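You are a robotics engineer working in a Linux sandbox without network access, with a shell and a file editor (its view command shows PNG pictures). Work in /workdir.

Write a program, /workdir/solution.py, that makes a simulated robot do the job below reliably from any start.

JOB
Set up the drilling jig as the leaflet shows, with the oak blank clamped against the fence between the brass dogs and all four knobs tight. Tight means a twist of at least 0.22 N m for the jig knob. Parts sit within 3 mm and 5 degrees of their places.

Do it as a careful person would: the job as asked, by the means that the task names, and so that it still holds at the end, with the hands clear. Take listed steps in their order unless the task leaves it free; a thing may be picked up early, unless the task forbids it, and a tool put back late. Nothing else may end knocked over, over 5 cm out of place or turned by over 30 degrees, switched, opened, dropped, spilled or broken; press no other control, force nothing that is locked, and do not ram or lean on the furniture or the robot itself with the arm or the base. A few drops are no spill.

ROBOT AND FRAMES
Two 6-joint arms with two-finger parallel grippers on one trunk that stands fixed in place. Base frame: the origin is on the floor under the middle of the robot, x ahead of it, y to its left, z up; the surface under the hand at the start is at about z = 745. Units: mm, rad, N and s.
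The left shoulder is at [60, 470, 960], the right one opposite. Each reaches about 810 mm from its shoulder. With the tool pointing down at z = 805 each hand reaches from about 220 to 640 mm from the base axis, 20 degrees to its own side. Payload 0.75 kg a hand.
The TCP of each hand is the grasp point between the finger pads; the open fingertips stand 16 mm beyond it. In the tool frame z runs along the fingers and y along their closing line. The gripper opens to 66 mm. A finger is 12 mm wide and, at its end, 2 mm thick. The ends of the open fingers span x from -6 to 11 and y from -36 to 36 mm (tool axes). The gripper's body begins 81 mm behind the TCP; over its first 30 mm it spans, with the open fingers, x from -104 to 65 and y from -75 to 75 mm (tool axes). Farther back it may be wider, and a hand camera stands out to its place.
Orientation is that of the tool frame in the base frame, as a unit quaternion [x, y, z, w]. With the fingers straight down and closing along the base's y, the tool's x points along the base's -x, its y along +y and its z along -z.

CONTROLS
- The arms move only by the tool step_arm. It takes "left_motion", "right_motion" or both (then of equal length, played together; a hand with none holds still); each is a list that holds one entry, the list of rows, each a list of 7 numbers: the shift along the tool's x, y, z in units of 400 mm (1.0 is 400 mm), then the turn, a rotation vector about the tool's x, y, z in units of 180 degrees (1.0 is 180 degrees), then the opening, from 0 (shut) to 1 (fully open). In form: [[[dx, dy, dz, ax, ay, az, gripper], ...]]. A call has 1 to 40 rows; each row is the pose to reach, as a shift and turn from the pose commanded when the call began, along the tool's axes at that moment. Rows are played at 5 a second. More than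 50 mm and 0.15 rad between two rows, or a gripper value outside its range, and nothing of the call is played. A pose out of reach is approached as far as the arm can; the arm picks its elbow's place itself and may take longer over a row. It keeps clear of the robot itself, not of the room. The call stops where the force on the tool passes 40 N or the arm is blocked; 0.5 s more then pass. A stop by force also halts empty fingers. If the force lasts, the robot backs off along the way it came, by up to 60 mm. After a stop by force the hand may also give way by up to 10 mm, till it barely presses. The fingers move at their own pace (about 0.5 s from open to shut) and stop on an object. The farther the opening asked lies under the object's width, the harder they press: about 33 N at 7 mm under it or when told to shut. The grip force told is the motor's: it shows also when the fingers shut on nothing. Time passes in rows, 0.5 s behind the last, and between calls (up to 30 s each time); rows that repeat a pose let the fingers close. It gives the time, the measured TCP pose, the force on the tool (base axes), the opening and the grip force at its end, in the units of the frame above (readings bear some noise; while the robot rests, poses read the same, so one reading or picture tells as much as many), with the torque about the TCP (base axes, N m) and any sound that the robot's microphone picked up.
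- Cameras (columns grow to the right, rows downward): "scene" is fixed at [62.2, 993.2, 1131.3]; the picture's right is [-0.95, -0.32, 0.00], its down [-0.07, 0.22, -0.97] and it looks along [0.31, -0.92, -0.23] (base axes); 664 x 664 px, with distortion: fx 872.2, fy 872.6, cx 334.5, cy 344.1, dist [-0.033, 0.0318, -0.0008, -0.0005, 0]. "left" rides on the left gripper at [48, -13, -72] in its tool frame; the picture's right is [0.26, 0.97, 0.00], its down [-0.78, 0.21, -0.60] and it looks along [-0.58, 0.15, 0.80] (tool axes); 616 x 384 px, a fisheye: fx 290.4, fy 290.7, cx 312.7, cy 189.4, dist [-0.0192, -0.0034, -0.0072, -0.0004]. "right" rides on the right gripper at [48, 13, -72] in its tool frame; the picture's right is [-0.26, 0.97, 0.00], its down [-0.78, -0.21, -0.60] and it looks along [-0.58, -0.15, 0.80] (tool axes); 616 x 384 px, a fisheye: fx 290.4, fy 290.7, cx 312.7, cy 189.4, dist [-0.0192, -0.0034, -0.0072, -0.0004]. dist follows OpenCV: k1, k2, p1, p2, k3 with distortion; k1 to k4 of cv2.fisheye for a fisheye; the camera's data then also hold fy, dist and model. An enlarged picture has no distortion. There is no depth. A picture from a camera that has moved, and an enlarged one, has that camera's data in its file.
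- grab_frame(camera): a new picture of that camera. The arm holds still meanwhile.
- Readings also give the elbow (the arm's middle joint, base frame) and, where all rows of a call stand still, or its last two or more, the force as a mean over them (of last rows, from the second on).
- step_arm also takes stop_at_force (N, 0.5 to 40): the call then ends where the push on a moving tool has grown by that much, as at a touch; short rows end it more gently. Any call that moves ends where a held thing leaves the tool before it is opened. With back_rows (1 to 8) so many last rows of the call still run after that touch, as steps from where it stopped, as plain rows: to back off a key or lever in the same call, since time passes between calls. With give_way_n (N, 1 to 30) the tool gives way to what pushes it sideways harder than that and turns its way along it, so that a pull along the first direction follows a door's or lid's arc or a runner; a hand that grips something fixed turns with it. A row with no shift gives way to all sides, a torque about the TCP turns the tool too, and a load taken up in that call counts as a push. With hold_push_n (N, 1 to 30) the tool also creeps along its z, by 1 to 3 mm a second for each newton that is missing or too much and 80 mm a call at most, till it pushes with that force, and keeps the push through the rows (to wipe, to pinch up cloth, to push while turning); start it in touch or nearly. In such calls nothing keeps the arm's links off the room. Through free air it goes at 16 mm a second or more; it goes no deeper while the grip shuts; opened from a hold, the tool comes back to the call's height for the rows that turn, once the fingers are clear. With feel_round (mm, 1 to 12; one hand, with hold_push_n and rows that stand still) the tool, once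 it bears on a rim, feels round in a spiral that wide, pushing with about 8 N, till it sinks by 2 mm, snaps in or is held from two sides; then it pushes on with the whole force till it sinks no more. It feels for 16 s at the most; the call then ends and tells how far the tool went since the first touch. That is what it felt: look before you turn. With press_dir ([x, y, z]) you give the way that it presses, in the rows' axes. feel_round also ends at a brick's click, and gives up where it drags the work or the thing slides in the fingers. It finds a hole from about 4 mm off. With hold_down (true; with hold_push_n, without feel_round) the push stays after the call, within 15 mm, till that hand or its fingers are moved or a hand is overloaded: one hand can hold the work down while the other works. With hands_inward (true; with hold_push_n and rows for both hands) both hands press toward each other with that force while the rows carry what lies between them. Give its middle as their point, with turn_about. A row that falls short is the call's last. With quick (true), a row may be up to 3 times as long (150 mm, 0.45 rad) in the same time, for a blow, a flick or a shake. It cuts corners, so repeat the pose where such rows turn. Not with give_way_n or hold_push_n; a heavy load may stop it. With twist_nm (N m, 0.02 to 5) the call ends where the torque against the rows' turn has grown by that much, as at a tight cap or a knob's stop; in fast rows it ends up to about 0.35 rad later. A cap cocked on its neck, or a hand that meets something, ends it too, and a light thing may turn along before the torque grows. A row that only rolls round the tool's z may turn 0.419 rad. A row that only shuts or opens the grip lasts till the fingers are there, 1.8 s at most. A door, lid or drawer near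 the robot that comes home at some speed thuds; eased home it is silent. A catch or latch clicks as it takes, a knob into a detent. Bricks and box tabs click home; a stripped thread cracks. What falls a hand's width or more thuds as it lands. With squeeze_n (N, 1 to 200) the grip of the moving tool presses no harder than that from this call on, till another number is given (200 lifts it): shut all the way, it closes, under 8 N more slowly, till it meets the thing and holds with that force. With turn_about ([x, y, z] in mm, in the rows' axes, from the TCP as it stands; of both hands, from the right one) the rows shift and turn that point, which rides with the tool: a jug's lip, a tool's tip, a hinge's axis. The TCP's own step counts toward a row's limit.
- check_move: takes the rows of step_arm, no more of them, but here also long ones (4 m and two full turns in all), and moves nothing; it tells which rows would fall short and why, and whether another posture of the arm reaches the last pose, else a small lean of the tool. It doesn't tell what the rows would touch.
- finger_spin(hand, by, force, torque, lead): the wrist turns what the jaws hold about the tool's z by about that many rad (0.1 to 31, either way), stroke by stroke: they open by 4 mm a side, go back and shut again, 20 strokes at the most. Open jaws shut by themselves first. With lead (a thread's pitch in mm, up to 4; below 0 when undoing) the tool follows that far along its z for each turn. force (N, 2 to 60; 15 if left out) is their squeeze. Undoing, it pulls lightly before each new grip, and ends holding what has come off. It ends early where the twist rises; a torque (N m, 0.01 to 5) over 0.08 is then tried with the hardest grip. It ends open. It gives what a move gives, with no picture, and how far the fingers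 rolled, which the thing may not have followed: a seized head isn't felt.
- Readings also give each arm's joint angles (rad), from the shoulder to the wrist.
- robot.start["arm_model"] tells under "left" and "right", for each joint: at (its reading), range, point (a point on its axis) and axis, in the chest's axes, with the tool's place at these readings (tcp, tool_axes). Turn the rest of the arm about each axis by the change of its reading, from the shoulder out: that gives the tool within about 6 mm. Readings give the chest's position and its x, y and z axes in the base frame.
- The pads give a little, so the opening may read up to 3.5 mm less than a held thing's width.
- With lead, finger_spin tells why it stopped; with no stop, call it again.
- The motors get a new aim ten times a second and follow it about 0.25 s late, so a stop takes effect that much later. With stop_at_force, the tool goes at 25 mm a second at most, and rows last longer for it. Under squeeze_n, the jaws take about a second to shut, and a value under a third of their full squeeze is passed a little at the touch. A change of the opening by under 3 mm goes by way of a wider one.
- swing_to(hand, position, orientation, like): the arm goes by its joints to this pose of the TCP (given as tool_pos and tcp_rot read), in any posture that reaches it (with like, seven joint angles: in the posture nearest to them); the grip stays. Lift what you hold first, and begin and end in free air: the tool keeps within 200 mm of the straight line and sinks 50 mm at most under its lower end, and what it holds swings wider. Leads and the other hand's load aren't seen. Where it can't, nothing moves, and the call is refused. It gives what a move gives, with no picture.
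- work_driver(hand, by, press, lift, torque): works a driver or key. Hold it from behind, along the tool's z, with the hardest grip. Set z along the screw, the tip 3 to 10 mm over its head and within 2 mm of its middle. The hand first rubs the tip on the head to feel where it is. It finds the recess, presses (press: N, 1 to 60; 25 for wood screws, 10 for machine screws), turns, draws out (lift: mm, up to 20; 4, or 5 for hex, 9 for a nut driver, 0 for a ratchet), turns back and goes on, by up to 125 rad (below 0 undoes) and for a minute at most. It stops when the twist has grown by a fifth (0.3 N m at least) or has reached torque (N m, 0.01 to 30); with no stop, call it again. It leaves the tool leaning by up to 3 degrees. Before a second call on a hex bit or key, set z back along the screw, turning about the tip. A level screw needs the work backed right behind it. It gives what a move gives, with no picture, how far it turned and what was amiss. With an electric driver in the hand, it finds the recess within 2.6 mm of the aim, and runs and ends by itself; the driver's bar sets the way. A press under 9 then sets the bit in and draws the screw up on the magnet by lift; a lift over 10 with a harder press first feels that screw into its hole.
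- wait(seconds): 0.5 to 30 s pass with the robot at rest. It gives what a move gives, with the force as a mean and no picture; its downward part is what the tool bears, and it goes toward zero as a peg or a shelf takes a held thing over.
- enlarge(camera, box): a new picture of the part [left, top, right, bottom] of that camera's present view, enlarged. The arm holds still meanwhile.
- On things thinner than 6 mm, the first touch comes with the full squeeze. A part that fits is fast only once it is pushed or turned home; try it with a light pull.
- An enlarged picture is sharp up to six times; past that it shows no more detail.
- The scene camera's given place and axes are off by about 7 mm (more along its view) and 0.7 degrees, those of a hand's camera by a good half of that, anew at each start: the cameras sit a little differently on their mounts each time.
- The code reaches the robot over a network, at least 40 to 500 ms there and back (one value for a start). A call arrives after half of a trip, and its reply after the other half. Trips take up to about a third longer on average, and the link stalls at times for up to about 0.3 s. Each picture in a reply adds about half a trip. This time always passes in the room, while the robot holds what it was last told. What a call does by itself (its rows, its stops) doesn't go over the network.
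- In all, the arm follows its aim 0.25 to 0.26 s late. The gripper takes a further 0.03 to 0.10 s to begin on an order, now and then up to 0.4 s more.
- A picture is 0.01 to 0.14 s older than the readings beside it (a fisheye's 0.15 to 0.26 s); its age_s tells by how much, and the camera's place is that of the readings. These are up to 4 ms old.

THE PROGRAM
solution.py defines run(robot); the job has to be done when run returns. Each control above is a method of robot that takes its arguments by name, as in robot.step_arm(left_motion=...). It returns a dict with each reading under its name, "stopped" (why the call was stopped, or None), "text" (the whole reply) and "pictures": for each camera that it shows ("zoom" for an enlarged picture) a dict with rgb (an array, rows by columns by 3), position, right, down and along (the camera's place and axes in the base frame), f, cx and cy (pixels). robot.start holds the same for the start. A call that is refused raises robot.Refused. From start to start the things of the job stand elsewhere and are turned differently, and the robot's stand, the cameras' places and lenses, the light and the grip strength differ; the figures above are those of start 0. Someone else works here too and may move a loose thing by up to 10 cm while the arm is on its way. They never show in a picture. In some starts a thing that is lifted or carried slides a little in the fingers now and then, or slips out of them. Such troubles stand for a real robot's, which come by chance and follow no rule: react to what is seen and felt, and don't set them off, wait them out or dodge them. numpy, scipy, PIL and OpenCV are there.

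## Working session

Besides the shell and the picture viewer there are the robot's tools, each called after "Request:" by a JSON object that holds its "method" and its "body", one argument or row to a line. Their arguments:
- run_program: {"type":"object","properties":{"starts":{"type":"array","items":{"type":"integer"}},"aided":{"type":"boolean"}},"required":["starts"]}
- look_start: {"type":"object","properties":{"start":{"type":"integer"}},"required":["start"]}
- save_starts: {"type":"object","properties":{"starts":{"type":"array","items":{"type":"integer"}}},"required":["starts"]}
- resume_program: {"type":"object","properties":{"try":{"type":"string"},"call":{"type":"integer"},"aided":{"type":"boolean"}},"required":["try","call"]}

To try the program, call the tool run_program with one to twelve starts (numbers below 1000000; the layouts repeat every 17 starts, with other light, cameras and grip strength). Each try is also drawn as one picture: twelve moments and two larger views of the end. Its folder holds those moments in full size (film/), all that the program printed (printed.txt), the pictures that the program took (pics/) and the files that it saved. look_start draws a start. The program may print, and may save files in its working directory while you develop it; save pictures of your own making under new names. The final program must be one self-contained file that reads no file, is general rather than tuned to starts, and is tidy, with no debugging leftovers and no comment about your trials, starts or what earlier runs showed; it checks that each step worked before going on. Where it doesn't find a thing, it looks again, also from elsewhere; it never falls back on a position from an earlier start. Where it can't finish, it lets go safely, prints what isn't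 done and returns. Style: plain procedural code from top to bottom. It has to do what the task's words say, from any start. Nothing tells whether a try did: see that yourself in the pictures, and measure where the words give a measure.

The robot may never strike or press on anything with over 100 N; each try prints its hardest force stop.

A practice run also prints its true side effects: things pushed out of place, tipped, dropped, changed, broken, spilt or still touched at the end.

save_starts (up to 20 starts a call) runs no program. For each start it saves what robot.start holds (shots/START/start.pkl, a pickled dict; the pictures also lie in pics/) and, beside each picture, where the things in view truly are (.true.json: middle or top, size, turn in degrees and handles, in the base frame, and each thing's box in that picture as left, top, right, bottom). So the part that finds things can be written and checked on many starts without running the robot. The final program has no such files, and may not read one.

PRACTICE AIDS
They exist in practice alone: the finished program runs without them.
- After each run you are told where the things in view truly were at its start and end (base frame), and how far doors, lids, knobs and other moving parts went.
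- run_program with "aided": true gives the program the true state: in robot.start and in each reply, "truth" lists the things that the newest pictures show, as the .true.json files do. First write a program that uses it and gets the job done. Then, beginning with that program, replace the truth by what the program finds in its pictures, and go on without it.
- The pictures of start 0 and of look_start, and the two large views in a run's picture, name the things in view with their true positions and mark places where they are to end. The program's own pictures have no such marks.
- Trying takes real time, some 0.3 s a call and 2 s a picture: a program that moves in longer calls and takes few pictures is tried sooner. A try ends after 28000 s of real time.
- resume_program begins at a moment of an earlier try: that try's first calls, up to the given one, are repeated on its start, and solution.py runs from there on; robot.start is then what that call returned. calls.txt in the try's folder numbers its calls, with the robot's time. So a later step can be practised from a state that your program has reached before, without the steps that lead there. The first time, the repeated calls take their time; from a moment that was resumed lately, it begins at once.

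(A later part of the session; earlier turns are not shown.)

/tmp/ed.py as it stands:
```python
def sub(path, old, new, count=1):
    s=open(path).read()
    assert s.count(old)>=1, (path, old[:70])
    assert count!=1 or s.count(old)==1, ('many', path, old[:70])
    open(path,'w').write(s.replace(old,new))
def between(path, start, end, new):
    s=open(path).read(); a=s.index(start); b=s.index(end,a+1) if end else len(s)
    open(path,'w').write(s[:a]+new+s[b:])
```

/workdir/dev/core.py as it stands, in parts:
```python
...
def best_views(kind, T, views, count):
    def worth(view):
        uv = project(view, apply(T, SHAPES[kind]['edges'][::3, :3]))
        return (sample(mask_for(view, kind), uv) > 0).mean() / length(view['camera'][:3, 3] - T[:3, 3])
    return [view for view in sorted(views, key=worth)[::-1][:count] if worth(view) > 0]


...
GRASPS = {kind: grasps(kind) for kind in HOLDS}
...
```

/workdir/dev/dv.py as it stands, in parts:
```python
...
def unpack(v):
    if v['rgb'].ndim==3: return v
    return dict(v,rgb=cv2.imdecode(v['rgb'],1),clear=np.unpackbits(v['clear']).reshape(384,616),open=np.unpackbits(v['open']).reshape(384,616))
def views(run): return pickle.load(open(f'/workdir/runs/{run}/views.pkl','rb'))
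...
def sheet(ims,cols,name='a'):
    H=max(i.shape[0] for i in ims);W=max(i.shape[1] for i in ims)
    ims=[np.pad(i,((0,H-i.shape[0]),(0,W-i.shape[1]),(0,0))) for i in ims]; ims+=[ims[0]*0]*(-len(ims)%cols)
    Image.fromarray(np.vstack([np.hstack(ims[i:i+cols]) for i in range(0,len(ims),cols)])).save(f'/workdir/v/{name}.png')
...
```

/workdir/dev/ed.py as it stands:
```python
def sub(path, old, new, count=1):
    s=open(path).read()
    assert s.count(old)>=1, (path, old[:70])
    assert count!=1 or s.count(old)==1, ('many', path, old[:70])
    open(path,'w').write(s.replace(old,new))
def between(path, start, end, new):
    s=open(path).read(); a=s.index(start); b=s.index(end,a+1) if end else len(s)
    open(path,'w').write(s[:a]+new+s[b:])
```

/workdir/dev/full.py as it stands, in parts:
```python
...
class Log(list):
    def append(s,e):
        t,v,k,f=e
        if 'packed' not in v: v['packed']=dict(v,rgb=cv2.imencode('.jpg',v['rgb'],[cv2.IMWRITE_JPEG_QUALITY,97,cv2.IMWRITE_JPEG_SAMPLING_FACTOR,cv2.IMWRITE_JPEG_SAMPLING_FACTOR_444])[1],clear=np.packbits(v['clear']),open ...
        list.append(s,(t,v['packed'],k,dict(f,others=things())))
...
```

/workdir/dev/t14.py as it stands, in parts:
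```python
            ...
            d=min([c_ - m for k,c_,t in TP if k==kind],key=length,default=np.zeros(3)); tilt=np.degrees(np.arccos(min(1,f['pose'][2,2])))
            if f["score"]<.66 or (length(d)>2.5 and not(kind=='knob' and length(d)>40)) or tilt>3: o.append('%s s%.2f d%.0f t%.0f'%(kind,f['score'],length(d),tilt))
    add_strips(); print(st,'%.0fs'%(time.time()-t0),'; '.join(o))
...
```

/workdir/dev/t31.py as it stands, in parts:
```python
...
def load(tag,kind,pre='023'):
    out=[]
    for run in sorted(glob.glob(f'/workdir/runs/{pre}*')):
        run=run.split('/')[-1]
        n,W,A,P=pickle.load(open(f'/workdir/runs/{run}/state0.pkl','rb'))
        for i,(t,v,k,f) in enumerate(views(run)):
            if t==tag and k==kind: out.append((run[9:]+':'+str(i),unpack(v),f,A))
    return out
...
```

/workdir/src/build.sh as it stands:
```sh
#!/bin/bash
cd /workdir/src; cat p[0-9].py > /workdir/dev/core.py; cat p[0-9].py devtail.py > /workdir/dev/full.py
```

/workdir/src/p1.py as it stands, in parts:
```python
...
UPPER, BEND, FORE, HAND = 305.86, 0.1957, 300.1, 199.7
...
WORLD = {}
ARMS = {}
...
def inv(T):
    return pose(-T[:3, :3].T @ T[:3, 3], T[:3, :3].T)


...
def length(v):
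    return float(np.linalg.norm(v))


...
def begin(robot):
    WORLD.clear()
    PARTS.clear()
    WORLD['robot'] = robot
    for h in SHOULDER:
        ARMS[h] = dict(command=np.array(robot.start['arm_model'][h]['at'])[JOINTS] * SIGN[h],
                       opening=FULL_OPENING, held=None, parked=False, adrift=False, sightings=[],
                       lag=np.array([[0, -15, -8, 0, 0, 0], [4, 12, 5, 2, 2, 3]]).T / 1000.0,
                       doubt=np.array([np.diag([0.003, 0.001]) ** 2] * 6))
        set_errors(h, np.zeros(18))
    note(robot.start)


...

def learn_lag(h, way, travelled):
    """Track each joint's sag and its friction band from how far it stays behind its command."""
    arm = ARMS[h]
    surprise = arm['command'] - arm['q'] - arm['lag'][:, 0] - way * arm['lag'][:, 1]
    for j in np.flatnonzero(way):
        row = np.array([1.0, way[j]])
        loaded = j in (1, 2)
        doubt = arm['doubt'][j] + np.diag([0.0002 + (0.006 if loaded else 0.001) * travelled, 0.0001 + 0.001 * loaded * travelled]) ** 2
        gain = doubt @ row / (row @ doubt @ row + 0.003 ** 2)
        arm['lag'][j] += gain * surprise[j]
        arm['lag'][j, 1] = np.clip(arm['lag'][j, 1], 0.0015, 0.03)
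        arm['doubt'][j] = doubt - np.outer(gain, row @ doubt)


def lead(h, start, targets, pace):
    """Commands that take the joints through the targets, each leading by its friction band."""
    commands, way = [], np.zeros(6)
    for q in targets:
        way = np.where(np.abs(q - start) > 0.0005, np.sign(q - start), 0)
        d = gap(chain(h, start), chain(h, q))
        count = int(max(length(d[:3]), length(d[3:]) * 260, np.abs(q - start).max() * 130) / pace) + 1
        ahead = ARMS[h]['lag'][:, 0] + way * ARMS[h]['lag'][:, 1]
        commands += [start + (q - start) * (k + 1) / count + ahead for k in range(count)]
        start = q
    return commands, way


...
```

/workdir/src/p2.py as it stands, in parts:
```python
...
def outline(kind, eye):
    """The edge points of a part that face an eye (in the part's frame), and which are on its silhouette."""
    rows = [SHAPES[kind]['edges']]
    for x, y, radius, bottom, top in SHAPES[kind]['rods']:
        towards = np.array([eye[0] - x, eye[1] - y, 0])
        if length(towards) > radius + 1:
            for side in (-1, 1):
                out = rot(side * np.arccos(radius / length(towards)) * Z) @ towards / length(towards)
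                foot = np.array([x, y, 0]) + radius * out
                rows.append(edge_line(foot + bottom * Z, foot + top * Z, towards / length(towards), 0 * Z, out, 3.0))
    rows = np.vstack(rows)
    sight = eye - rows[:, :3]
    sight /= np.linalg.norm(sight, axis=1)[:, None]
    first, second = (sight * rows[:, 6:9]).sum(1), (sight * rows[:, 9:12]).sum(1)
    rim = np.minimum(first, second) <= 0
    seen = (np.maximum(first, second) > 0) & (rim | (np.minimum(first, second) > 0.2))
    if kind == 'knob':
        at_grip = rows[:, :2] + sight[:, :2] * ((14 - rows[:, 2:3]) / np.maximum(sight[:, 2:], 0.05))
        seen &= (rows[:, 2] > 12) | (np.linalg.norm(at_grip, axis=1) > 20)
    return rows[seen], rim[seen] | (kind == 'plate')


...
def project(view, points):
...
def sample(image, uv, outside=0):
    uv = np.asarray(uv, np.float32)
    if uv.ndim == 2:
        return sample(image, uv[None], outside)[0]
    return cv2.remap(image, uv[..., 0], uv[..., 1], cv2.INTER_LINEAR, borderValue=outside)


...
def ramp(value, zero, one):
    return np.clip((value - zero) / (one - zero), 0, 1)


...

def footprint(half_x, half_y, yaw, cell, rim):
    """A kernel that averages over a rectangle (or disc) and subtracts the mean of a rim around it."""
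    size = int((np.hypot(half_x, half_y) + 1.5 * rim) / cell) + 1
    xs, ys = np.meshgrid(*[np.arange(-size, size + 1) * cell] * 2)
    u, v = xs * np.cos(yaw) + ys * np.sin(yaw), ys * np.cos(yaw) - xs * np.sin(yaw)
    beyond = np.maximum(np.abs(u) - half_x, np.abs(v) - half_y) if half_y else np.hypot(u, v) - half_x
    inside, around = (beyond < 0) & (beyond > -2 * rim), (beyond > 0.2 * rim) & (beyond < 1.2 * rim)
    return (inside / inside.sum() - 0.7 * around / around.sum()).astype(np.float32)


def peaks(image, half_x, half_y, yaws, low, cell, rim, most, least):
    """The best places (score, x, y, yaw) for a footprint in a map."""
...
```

```bash
cd /workdir; cat > dev/t40.py <<'EOF'
import glob,re,sys,collections
import numpy as np
res=collections.defaultdict(list)
for f in sorted(glob.glob('/workdir/runs/0[12]*_start*/out.txt')):
    run=int(f.split('/')[-2][:3])
    if run<int(sys.argv[1]): continue
    kind=None; L=open(f).read().split('\n')
    for i,l in enumerate(L):
        if l.startswith('== '): kind=l.split()[1]
        if l.startswith('  sink') and not L[i+1].startswith('  sink'):
            z=float(re.findall(r'-?\d+\.?\d*',l)[2])
            nxt=[m for m in L[i+1:i+4] if m.startswith('  home')]
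            hz=[float(x) for x in re.findall(r'-?\d+\.?\d*',nxt[0])][2:7] if nxt else None
            res[kind].append((z,f.split('/')[-2],hz))
for k,v in res.items():
    print(k,len(v),'z pct',np.percentile([x[0] for x in v],[0,50,80,100]))
    for x in v:
        if x[0]>2.5: print('    ',x)
EOF
python dev/t40.py 15
```

```text
insert 19 z pct [-1.3   1.3   2.64  4.7 ]
     (3.3, '021_start0', [2.6, -0.5, 1.6, -0.3, 1.0])
     (2.7, '021_start1', [2.7, -1.8, -0.4, -0.1, 1.0])
     (4.3, '021_start13', [2.3, -0.9, 1.5, -0.3, 1.0])
     (4.7, '021_start2', [2.7, -0.8, 1.9, -0.3, 1.0])
     (2.6, '021_start9', [0.8, -0.3, -0.5, -0.1, 1.0])
fence 20 z pct [-2.2   1.7  16.72 32.4 ]
     (24.51, '020_start0', [0.06, 0.0, 0.95, -0.08, 0.43])
     (3.2, '021_start0', [-0.4, 0.2, 0.4, 0.1, 0.98])
     (2.8, '021_start5', [-0.6, 0.1, 0.4, 0.1, 0.96])
     (3.1, '021_start9', [-0.0, -0.2, -0.5, -0.0, 0.99])
     (14.8, '023_start1', [-0.2, -0.0, 0.7, 0.1, 0.99])
     (24.4, '023_start16', [1.0, 0.4, 0.8, -0.2, 1.0])
     (32.4, '024_start20', [-0.4, 0.2, 0.1, 0.0, 1.0])
     (32.1, '024_start25', [24.5, 0.1, 5.7, -0.1, 0.78])
washer 48 z pct [-2.4  0.3  1.6  4.1]
     (3.6, '021_start0', [0.3, 0.1, 0.9, 0.0, 0.9])
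     (2.6, '021_start0', [-1.4, -0.5, 0.6, 0.0, 0.91])
     (4.1, '021_start9', [0.6, -0.0, 1.0, -0.0, 0.93])
     (2.6, '023_start0', [-0.4, 0.4, 0.6, 0.0, 0.83])
     (2.9, '024_start20', [0.3, -0.1, 1.0, 0.0, 0.9])
     (2.6, '024_start25', None)
dog 24 z pct [-1.    1.1   2.72 13.7 ]
     (2.9, '023_start16', [2.4, -0.5, 0.5, 0.0, 0.94])
     (2.9, '023_start2', [0.9, -0.7, 1.7, 0.0, 0.75])
     (2.6, '023_start5', [1.2, 0.3, 0.1, 0.0, 0.69])
     (13.7, '024_start20', [19.6, -0.3, 1.5, 0.0, 0.6])
     (3.1, '024_start25', None)
     (3.1, '024_start25', None)
blank 12 z pct [-6.5  -1.55  2.28  7.4 ]
     (7.4, '023_start2', [12.4, -0.9, 0.3, -2.5, 0.77])
     (2.9, '023_start2', [13.2, 0.7, -0.5, -0.7, 0.24])
     (7.0, '024_start20', [0.7, -1.0, 0.0, 4.7, 0.32])
post 20 z pct [-1.4   1.25  1.92  3.  ]
     (3.0, '023_start0', [-0.1, 1.7, 1.2, 0.0, 0.74])
     (2.9, '023_start2', [0.1, 0.6, 0.8, -0.0, 0.64])
arm 34 z pct [-1.9   0.15  0.9   2.  ]
```

```bash
cd /workdir; grep -A1 -h "^pick knob" runs/024_start*/out.txt | grep width | sed 's/.*width/width/' | tr '\n' ' '; echo; grep -h "stroke" runs/024_start32/out.txt | sed 's/.* w //; s/ tq.*//' | head -60 | tr '\n' ' '; cat dev/t23.py; cat dev/dv.py; cat dev/t31.py
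```

```text
width 34.4 width 34.3 width 34.2 width 34.0 width 34.0 width 34.6 width 34.3 width 34.4 width 34.5 width 34.3 width 34.8 width 34.2 width 34.0 width 34.2 width 34.4 width 34.3 
40.2 39.5 37.0 35.2 35.0 34.9 35.0 35.2 34.9 34.9 34.7 35.1 35.1 35.1 35.1 35.0 35.0 34.7 34.9 34.6 35.5 34.8 35.0 35.2 34.6 34.9 34.5 35.1 35.1 34.6 34.6 34.6 34.6 34.6 34.6 34.9 34.9 34.9 34.9 34.9 34.9 34.7 34.7 34.7 34.7 34.7 34.7 34.7 35.0 35.0 35.0 35.0 35.0 35.0 35.0 34.6 34.6 34.6 34.6 34.6 from dv import *
import sys
tag,kind,lo,hi=sys.argv[1],sys.argv[2],float(sys.argv[3]),float(sys.argv[4]); ims=[]; names=[]
for run in sorted(glob.glob('/workdir/runs/'+sys.argv[5]+'*')):
    run=run.split('/')[-1]
    for i,(t,v,k,f) in enumerate(pickle.load(open(f'/workdir/runs/{run}/views.pkl','rb'))):
        if t==tag and k==kind and lo<=f['match']<=hi: names.append((run,i,v,f))
step=max(1,int(np.ceil(len(names)/12))); half=int(sys.argv[6]) if len(sys.argv)>6 else 64
for run,i,v,f in names[::step][:12]:
    v=unpack(v); im=np.ascontiguousarray(crop(v,[(kind,f['pose'])],middle_of(kind,f['pose']),half,3 if half<70 else 2)); cv2.putText(im,f'{run[9:]}:{i} m{f["match"]:.2f} g{f["good"]}',(4,14),0,.5,(255,255,0),1); ims.append(im)
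print(len(names)); sheet(ims,4)
import pickle,json,glob,numpy as np,cv2,time
from PIL import Image
import core; from core import *
np.set_printoptions(suppress=True,linewidth=200,precision=2)
def unpack(v):
    if v['rgb'].ndim==3: return v
    return dict(v,rgb=cv2.imdecode(v['rgb'],1),clear=np.unpackbits(v['clear']).reshape(384,616),open=np.unpackbits(v['open']).reshape(384,616))
def views(run): return pickle.load(open(f'/workdir/runs/{run}/views.pkl','rb'))
def truth(st):
    seen={}
    for f in glob.glob(f'/workdir/shots/{st%17}/pics/*.true.json'):
        d=json.load(open(f)); L=d if isinstance(d,list) else d.get('things',d)
        for t in L: seen[(t['name'],tuple(t['centre']))]=t
    return list(seen.values())
def big(view,scale=2): return cv2.resize(view['rgb'],None,fx=scale,fy=scale,interpolation=cv2.INTER_CUBIC)
def dots(im,view,P,col=(0,255,0)):
    scale=im.shape[1]/616
    for u,v in (project(view,P)+.5)*scale-.5:
        if abs(u)<9000 and abs(v)<9000: cv2.circle(im,(int(round(u)),int(round(v))),1 if scale>2.5 else 0,col,-1)
    return im
def overlay(im,view,kind,T,col=(0,255,0)):
    rows,_=outline(kind,apply(inv(T),view['camera'][:3,3])); return dots(im,view,apply(T,rows[:,:3]),col)
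def crop(view,things,centre,half=60,scale=4):
    im=big(view,scale)
    for k,(kind,T) in enumerate(things): overlay(im,view,kind,T,[(0,255,0),(255,0,255),(0,255,255)][k%3])
    u,v=project(view,np.array(centre,float)); u=int(np.clip(u,half,616-half)); v=int(np.clip(v,half,384-half))
    return im[(v-half)*scale:(v+half)*scale,(u-half)*scale:(u+half)*scale]
def sheet(ims,cols,name='a'):
    H=max(i.shape[0] for i in ims);W=max(i.shape[1] for i in ims)
    ims=[np.pad(i,((0,H-i.shape[0]),(0,W-i.shape[1]),(0,0))) for i in ims]; ims+=[ims[0]*0]*(-len(ims)%cols)
    Image.fromarray(np.vstack([np.hstack(ims[i:i+cols]) for i in range(0,len(ims),cols)])).save(f'/workdir/v/{name}.png')
class Fake:
    def __init__(s,start): s.start=start
KIND={'square insert':'insert','cherry fence':'fence','oak blank':'blank','brass dog':'dog','blue heel post':'post','red clamp arm':'arm','wide washer':'washer','jig knob':'knob'}
def tparts(st):
    "truth carried into my frame by way of the plate"
    L=truth(st); pl=[x for x in L if 'plate' in x['name']][0]
    M=WORLD['plate']['pose']@inv(pose([*pl['centre'][:2],756],rot((pl['yaw']+90)*DEG*Z)))
    return [(KIND[t['name']],apply(M,t['centre']),t) for t in L if t['name'] in KIND]
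from dv import *
import sys
def load(tag,kind,pre='023'):
    out=[]
    for run in sorted(glob.glob(f'/workdir/runs/{pre}*')):
        run=run.split('/')[-1]
        n,W,A,P=pickle.load(open(f'/workdir/runs/{run}/state0.pkl','rb'))
        for i,(t,v,k,f) in enumerate(views(run)):
            if t==tag and k==kind: out.append((run[9:]+':'+str(i),unpack(v),f,A))
    return out
def use(A): ARMS.clear(); ARMS.update(A)
if __name__=='__main__':
  L=load('pick','dog')
  def chamfer(r0,z0,r1,z1,n=24):
    a=edge_ring(z0*Z,r0,count=n); b=edge_ring(z1*Z,r1,count=n)
    a[:,9:12]=(a[:,9:12]+Z)/2**.5; b[:,6:9]=(b[:,9:12]+Z)/2**.5
    return [a,b]
  base=SHAPES['dog']['edges']
  for name,E in [('old',base)]+[(str(p),np.vstack(chamfer(*p)+[edge_ring(0.4*Z,9.1,-Z)])) for p in [(8.4,40,9.5,39),(8.1,40,9.5,38.8),(8.5,40,9.6,39),(8.0,40,9.5,38.5),(8.3,40,9.4,39.2)]]:
    SHAPES['dog']['edges']=E; res=[]
    for nm,v,f,A in L:
        use(A); others=[o for o in f['others'] if not(o[0]=='dog' and length(o[1][:3,3]-f['pose'][:3,3])<15)]
        fs=[fit('dog',shifted(f['pose'],[dx,dy,0]),[v],(4,4,1,1,1,.01),(7,4,3,2,2),others) for dx,dy in ((0,0),(3,0),(-3,0),(0,3),(0,-3))]
        b=max(fs,key=lambda f:f['good']); res.append((b['match'],length(b['pose'][:2,3]-f['pose'][:2,3]),sum(length(x['pose'][:2,3]-b['pose'][:2,3])<.5 for x in fs)))
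    res=np.array(res); print(name,res[:,0].mean().round(3),res[:,0],res[:,1].round(1),res[:,2].mean())
```

```bash
cd /workdir/dev; python t23.py grip knob 0 1 024 90; grep -n "radius = 18.6" ../src/p2.py; python - <<'EOF'
import sys; sys.path.insert(0,'/workdir/dev')
from core import *
g=GRASPS['knob'][0]; print(np.round(g['pose'],2), g['width'])
EOF
```

```text
26
46:    radius = 18.6 + 2.3 * np.cos(6 * angles)
[[-0.87 -0.5   0.    0.  ]
 [-0.5   0.87  0.    0.  ]
 [-0.    0.   -1.   25.  ]
 [ 0.    0.    0.    1.  ]] 37
```

View /workdir/v/a.png

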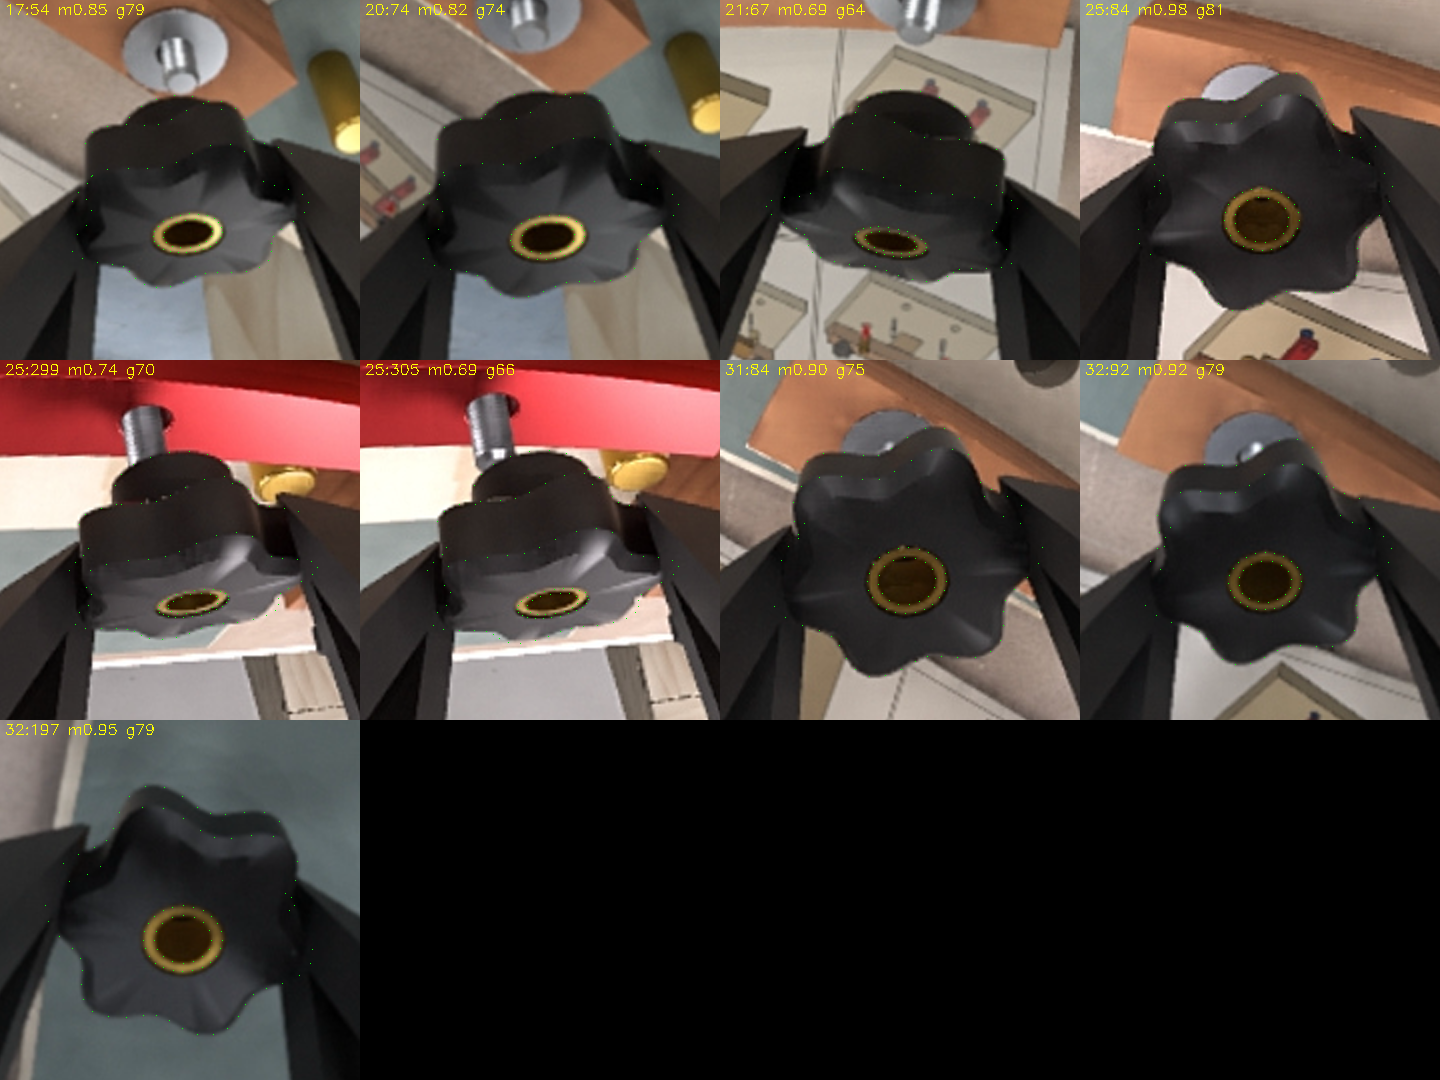

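```bash
cd /workdir; mkdir -p bak/b; cp src/*.py bak/b/; cat > dev/ed1.py <<'EOF'
from ed import *
p='/workdir/src/p1.py'
sub(p,"doubt=np.array([np.diag([0.003, 0.001]) ** 2] * 6))","doubt=np.diag([3, 8, 5, 2, 2, 2, 2, 4, 3, 1, 1, 2]) ** 2 / 1e6)")
between(p,'def learn_lag(','def lead(','''def learn_lag(h, way, travelled):
    """Track each joint's sag and its friction band from how far it stays behind its command.
    Near full reach the arm's own aim is slack along the reach, which tells nothing of either."""
    arm, moved, loaded = ARMS[h], np.flatnonzero(way), np.array([0, 1, 1, 0, 0, 0])
    slack = np.array([0, -0.5, 1, 0, -0.5, 0]) * 0.004 / np.sin((arm['q'][2] - BEND) / 2)
    noise = (np.eye(6) * 0.003 ** 2 + np.outer(slack, slack))[np.ix_(moved, moved)]
    doubt = arm['doubt'] + np.diag(np.r_[0.0002 + (0.0006 + 0.003 * loaded) * travelled, 0.0001 + 0.0007 * loaded * travelled] ** 2)
    H, state = np.hstack([np.eye(6), np.diag(way)])[moved], arm['lag'].T.ravel()
    gain = doubt @ H.T @ np.linalg.inv(H @ doubt @ H.T + noise)
    state = state + gain @ ((arm['command'] - arm['q'])[moved] - H @ state)
    arm.update(lag=np.c_[state[:6], np.clip(state[6:], 0.0015, 0.03)], doubt=doubt - gain @ H @ doubt)


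''')
p='/workdir/src/p2.py'
sub(p,"    seen = (np.maximum(first, second) > 0) & (rim | (np.minimum(first, second) > 0.2))\n",
"    seen = (np.maximum(first, second) > 0) & (rim | (np.minimum(first, second) > 0.2)) & (np.abs((sight * rows[:, 3:6]).sum(1)) < 0.96)\n")
sub(p,"def footprint(",'''def ring_map(views, z, low, high, cell):
    """A map of how well the edges round each place on the level z form a washer's rim and hole, in the best view.
    Bare steel mirrors its surroundings, so its colour tells little."""
    xs, ys = np.meshgrid(np.arange(low[0], high[0], cell), np.arange(low[1], high[1], cell))
    points, best = np.stack([xs, ys, 0 * xs + z], -1), np.zeros(xs.shape, np.float32)
    steps = np.arange(-12, 13) * cell
    offsets = steps + 1j * steps[:, None] + 1e-9
    ring = sum(share * np.exp(-(np.abs(offsets) - radius) ** 2) for radius, share in ((12, 1.0), (4.5, 0.7)))
    kernel = ring / ring.sum() * (offsets / np.abs(offsets)) ** 2
    for view in views:
        uv = project(view, points)
        image = sample(np.log(view['rgb'].astype(np.float32) + 20), uv)
        slope = ((cv2.Sobel(image, -1, 1, 0) + 1j * cv2.Sobel(image, -1, 0, 1)) ** 2).sum(2) * sample(view['open'], uv)
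        slope /= np.abs(slope) + 0.3
        score = cv2.filter2D(slope.real, -1, kernel.real) + cv2.filter2D(slope.imag, -1, kernel.imag)
        sight = view['camera'][:3, 3] - points
        best = np.maximum(best, score * ramp(sight[..., 2] / np.linalg.norm(sight, axis=2), 0.4, 0.85))
    return best.astype(np.float32)


def footprint(''')
EOF
cd dev; python ed1.py; ../src/build.sh; cat > t41.py <<'EOF'
from dv import *
import sys,re
for run in sorted(glob.glob('/workdir/runs/02[134]_*')):
    run=run.split('/')[-1]
    try: n,W,A,P=pickle.load(open(f'/workdir/runs/{run}/state0.pkl','rb'))
    except Exception as e: continue
    ARMS.clear(); ARMS.update(A); WORLD.update(W)
    V=[unpack(v) for t,v,k,f in views(run) if t=='survey'][18:26]
    if not V or 'open' not in V[0]: continue
    low,high=W['mat']+[[-90],[90]]; t=time.time()
    M=ring_map(V,762,low,high,1.25); pk=peaks(M,1.0,0,[0.0],low,1.25,6,9,0.1)
    ws=[p['pose'][:2,3] for p in P if p['kind']=='washer' and p['pose'] is not None]
    print(run,'%.1fs'%(time.time()-t),' '.join('%.2f%s'%(s,'*%.0f'%d if d<8 else '') for s,x,y,_ in pk for d in [min(length(w-[x,y]) for w in ws)]))
EOF
python t41.py
```

```text
021_start0 0.4s 0.58*1 0.50*2 0.47*5 0.45 0.42 0.41 0.39 0.39*1 0.39
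021_start1 0.4s 0.60*1 0.50*2 0.45*2 0.45*5 0.39 0.37 0.36 0.36 0.36
021_start13 0.4s 0.57*1 0.53*1 0.47 0.43 0.37 0.36 0.36 0.33 0.33
021_start2 0.4s 0.58*1 0.51*2 0.51*1 0.45*5 0.42 0.41 0.39 0.37 0.36
021_start5 0.4s 0.60*3 0.57*1 0.54*1 0.51*5 0.45 0.39 0.39 0.38 0.37
021_start9 0.4s 0.59*1 0.56*3 0.44 0.40 0.38 0.38 0.37 0.36 0.32
023_start0 0.4s 0.59*1 0.54*2 0.46 0.46*2 0.43*2 0.40 0.40 0.40 0.39
023_start1 0.4s 0.60*1 0.52*2 0.49*2 0.43*4 0.38 0.38 0.36 0.36 0.36
023_start13 0.4s 0.57*1 0.53*2 0.47*4 0.46 0.40 0.37 0.36 0.36 0.35
023_start16 0.4s 0.71*2 0.60*1 0.46 0.45 0.44 0.41*3 0.38 0.37 0.37
023_start2 0.4s 0.57*1 0.52*2 0.47*2 0.45 0.43*5 0.41 0.39 0.38 0.36
023_start5 0.4s 0.58*3 0.57*1 0.52*1 0.50*5 0.43 0.41 0.41 0.41 0.37
024_start17 0.5s 0.58*1 0.54*1 0.52*2 0.48*5 0.44 0.43 0.40 0.40 0.39
024_start20 0.5s 0.65*2 0.52*2 0.47*1 0.44*5 0.44 0.42 0.39 0.38 0.38
024_start21 0.5s 0.56*1 0.52*3 0.46 0.44*4 0.41 0.40*1 0.37 0.37 0.36
024_start25 0.4s 0.56*1 0.51*2 0.41*6 0.41 0.38 0.37 0.37 0.37 0.37
024_start31 0.5s 0.59*1 0.55*2 0.43*5 0.43 0.41 0.39 0.38 0.37 0.37
024_start32 0.5s 0.57*1 0.54*3 0.43 0.39 0.39 0.39 0.37 0.36 0.34*1
```

```bash
cd /workdir/dev; cat > t42.py <<'EOF'
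from dv import *
import sys,re
ims=[]
for run in sys.argv[1:]:
    n,W,A,P=pickle.load(open(f'/workdir/runs/{run}/state0.pkl','rb'))
    ARMS.clear(); ARMS.update(A); WORLD.update(W)
    V=[unpack(v) for t,v,k,f in views(run) if t=='survey'][18:26]
    for p in [p for p in P if p['kind']=='washer']:
        c=p['pose'][:3,3]; low,high=c[:2]-40,c[:2]+40
        v=best_views('washer',p['pose'],V,1)[0]
        M=ring_map(V,766,low,high,1.0)
        xs, ys = np.meshgrid(np.arange(low[0], high[0], 1/3), np.arange(low[1], high[1], 1/3))
        im=sample(v['rgb'],project(v,np.stack([xs,ys,0*xs+766],-1)))[:240,:240].copy()
        cv2.putText(im,'%.2f d%.0f'%(M[37:43,37:43].max(),length(v['camera'][:3,3]-c)),(4,14),0,.5,(255,255,0),1)
        ims.append(im)
sheet(ims,4)
EOF
python t42.py 024_start32 021_start13 024_start25
```

```text
(no output)
```

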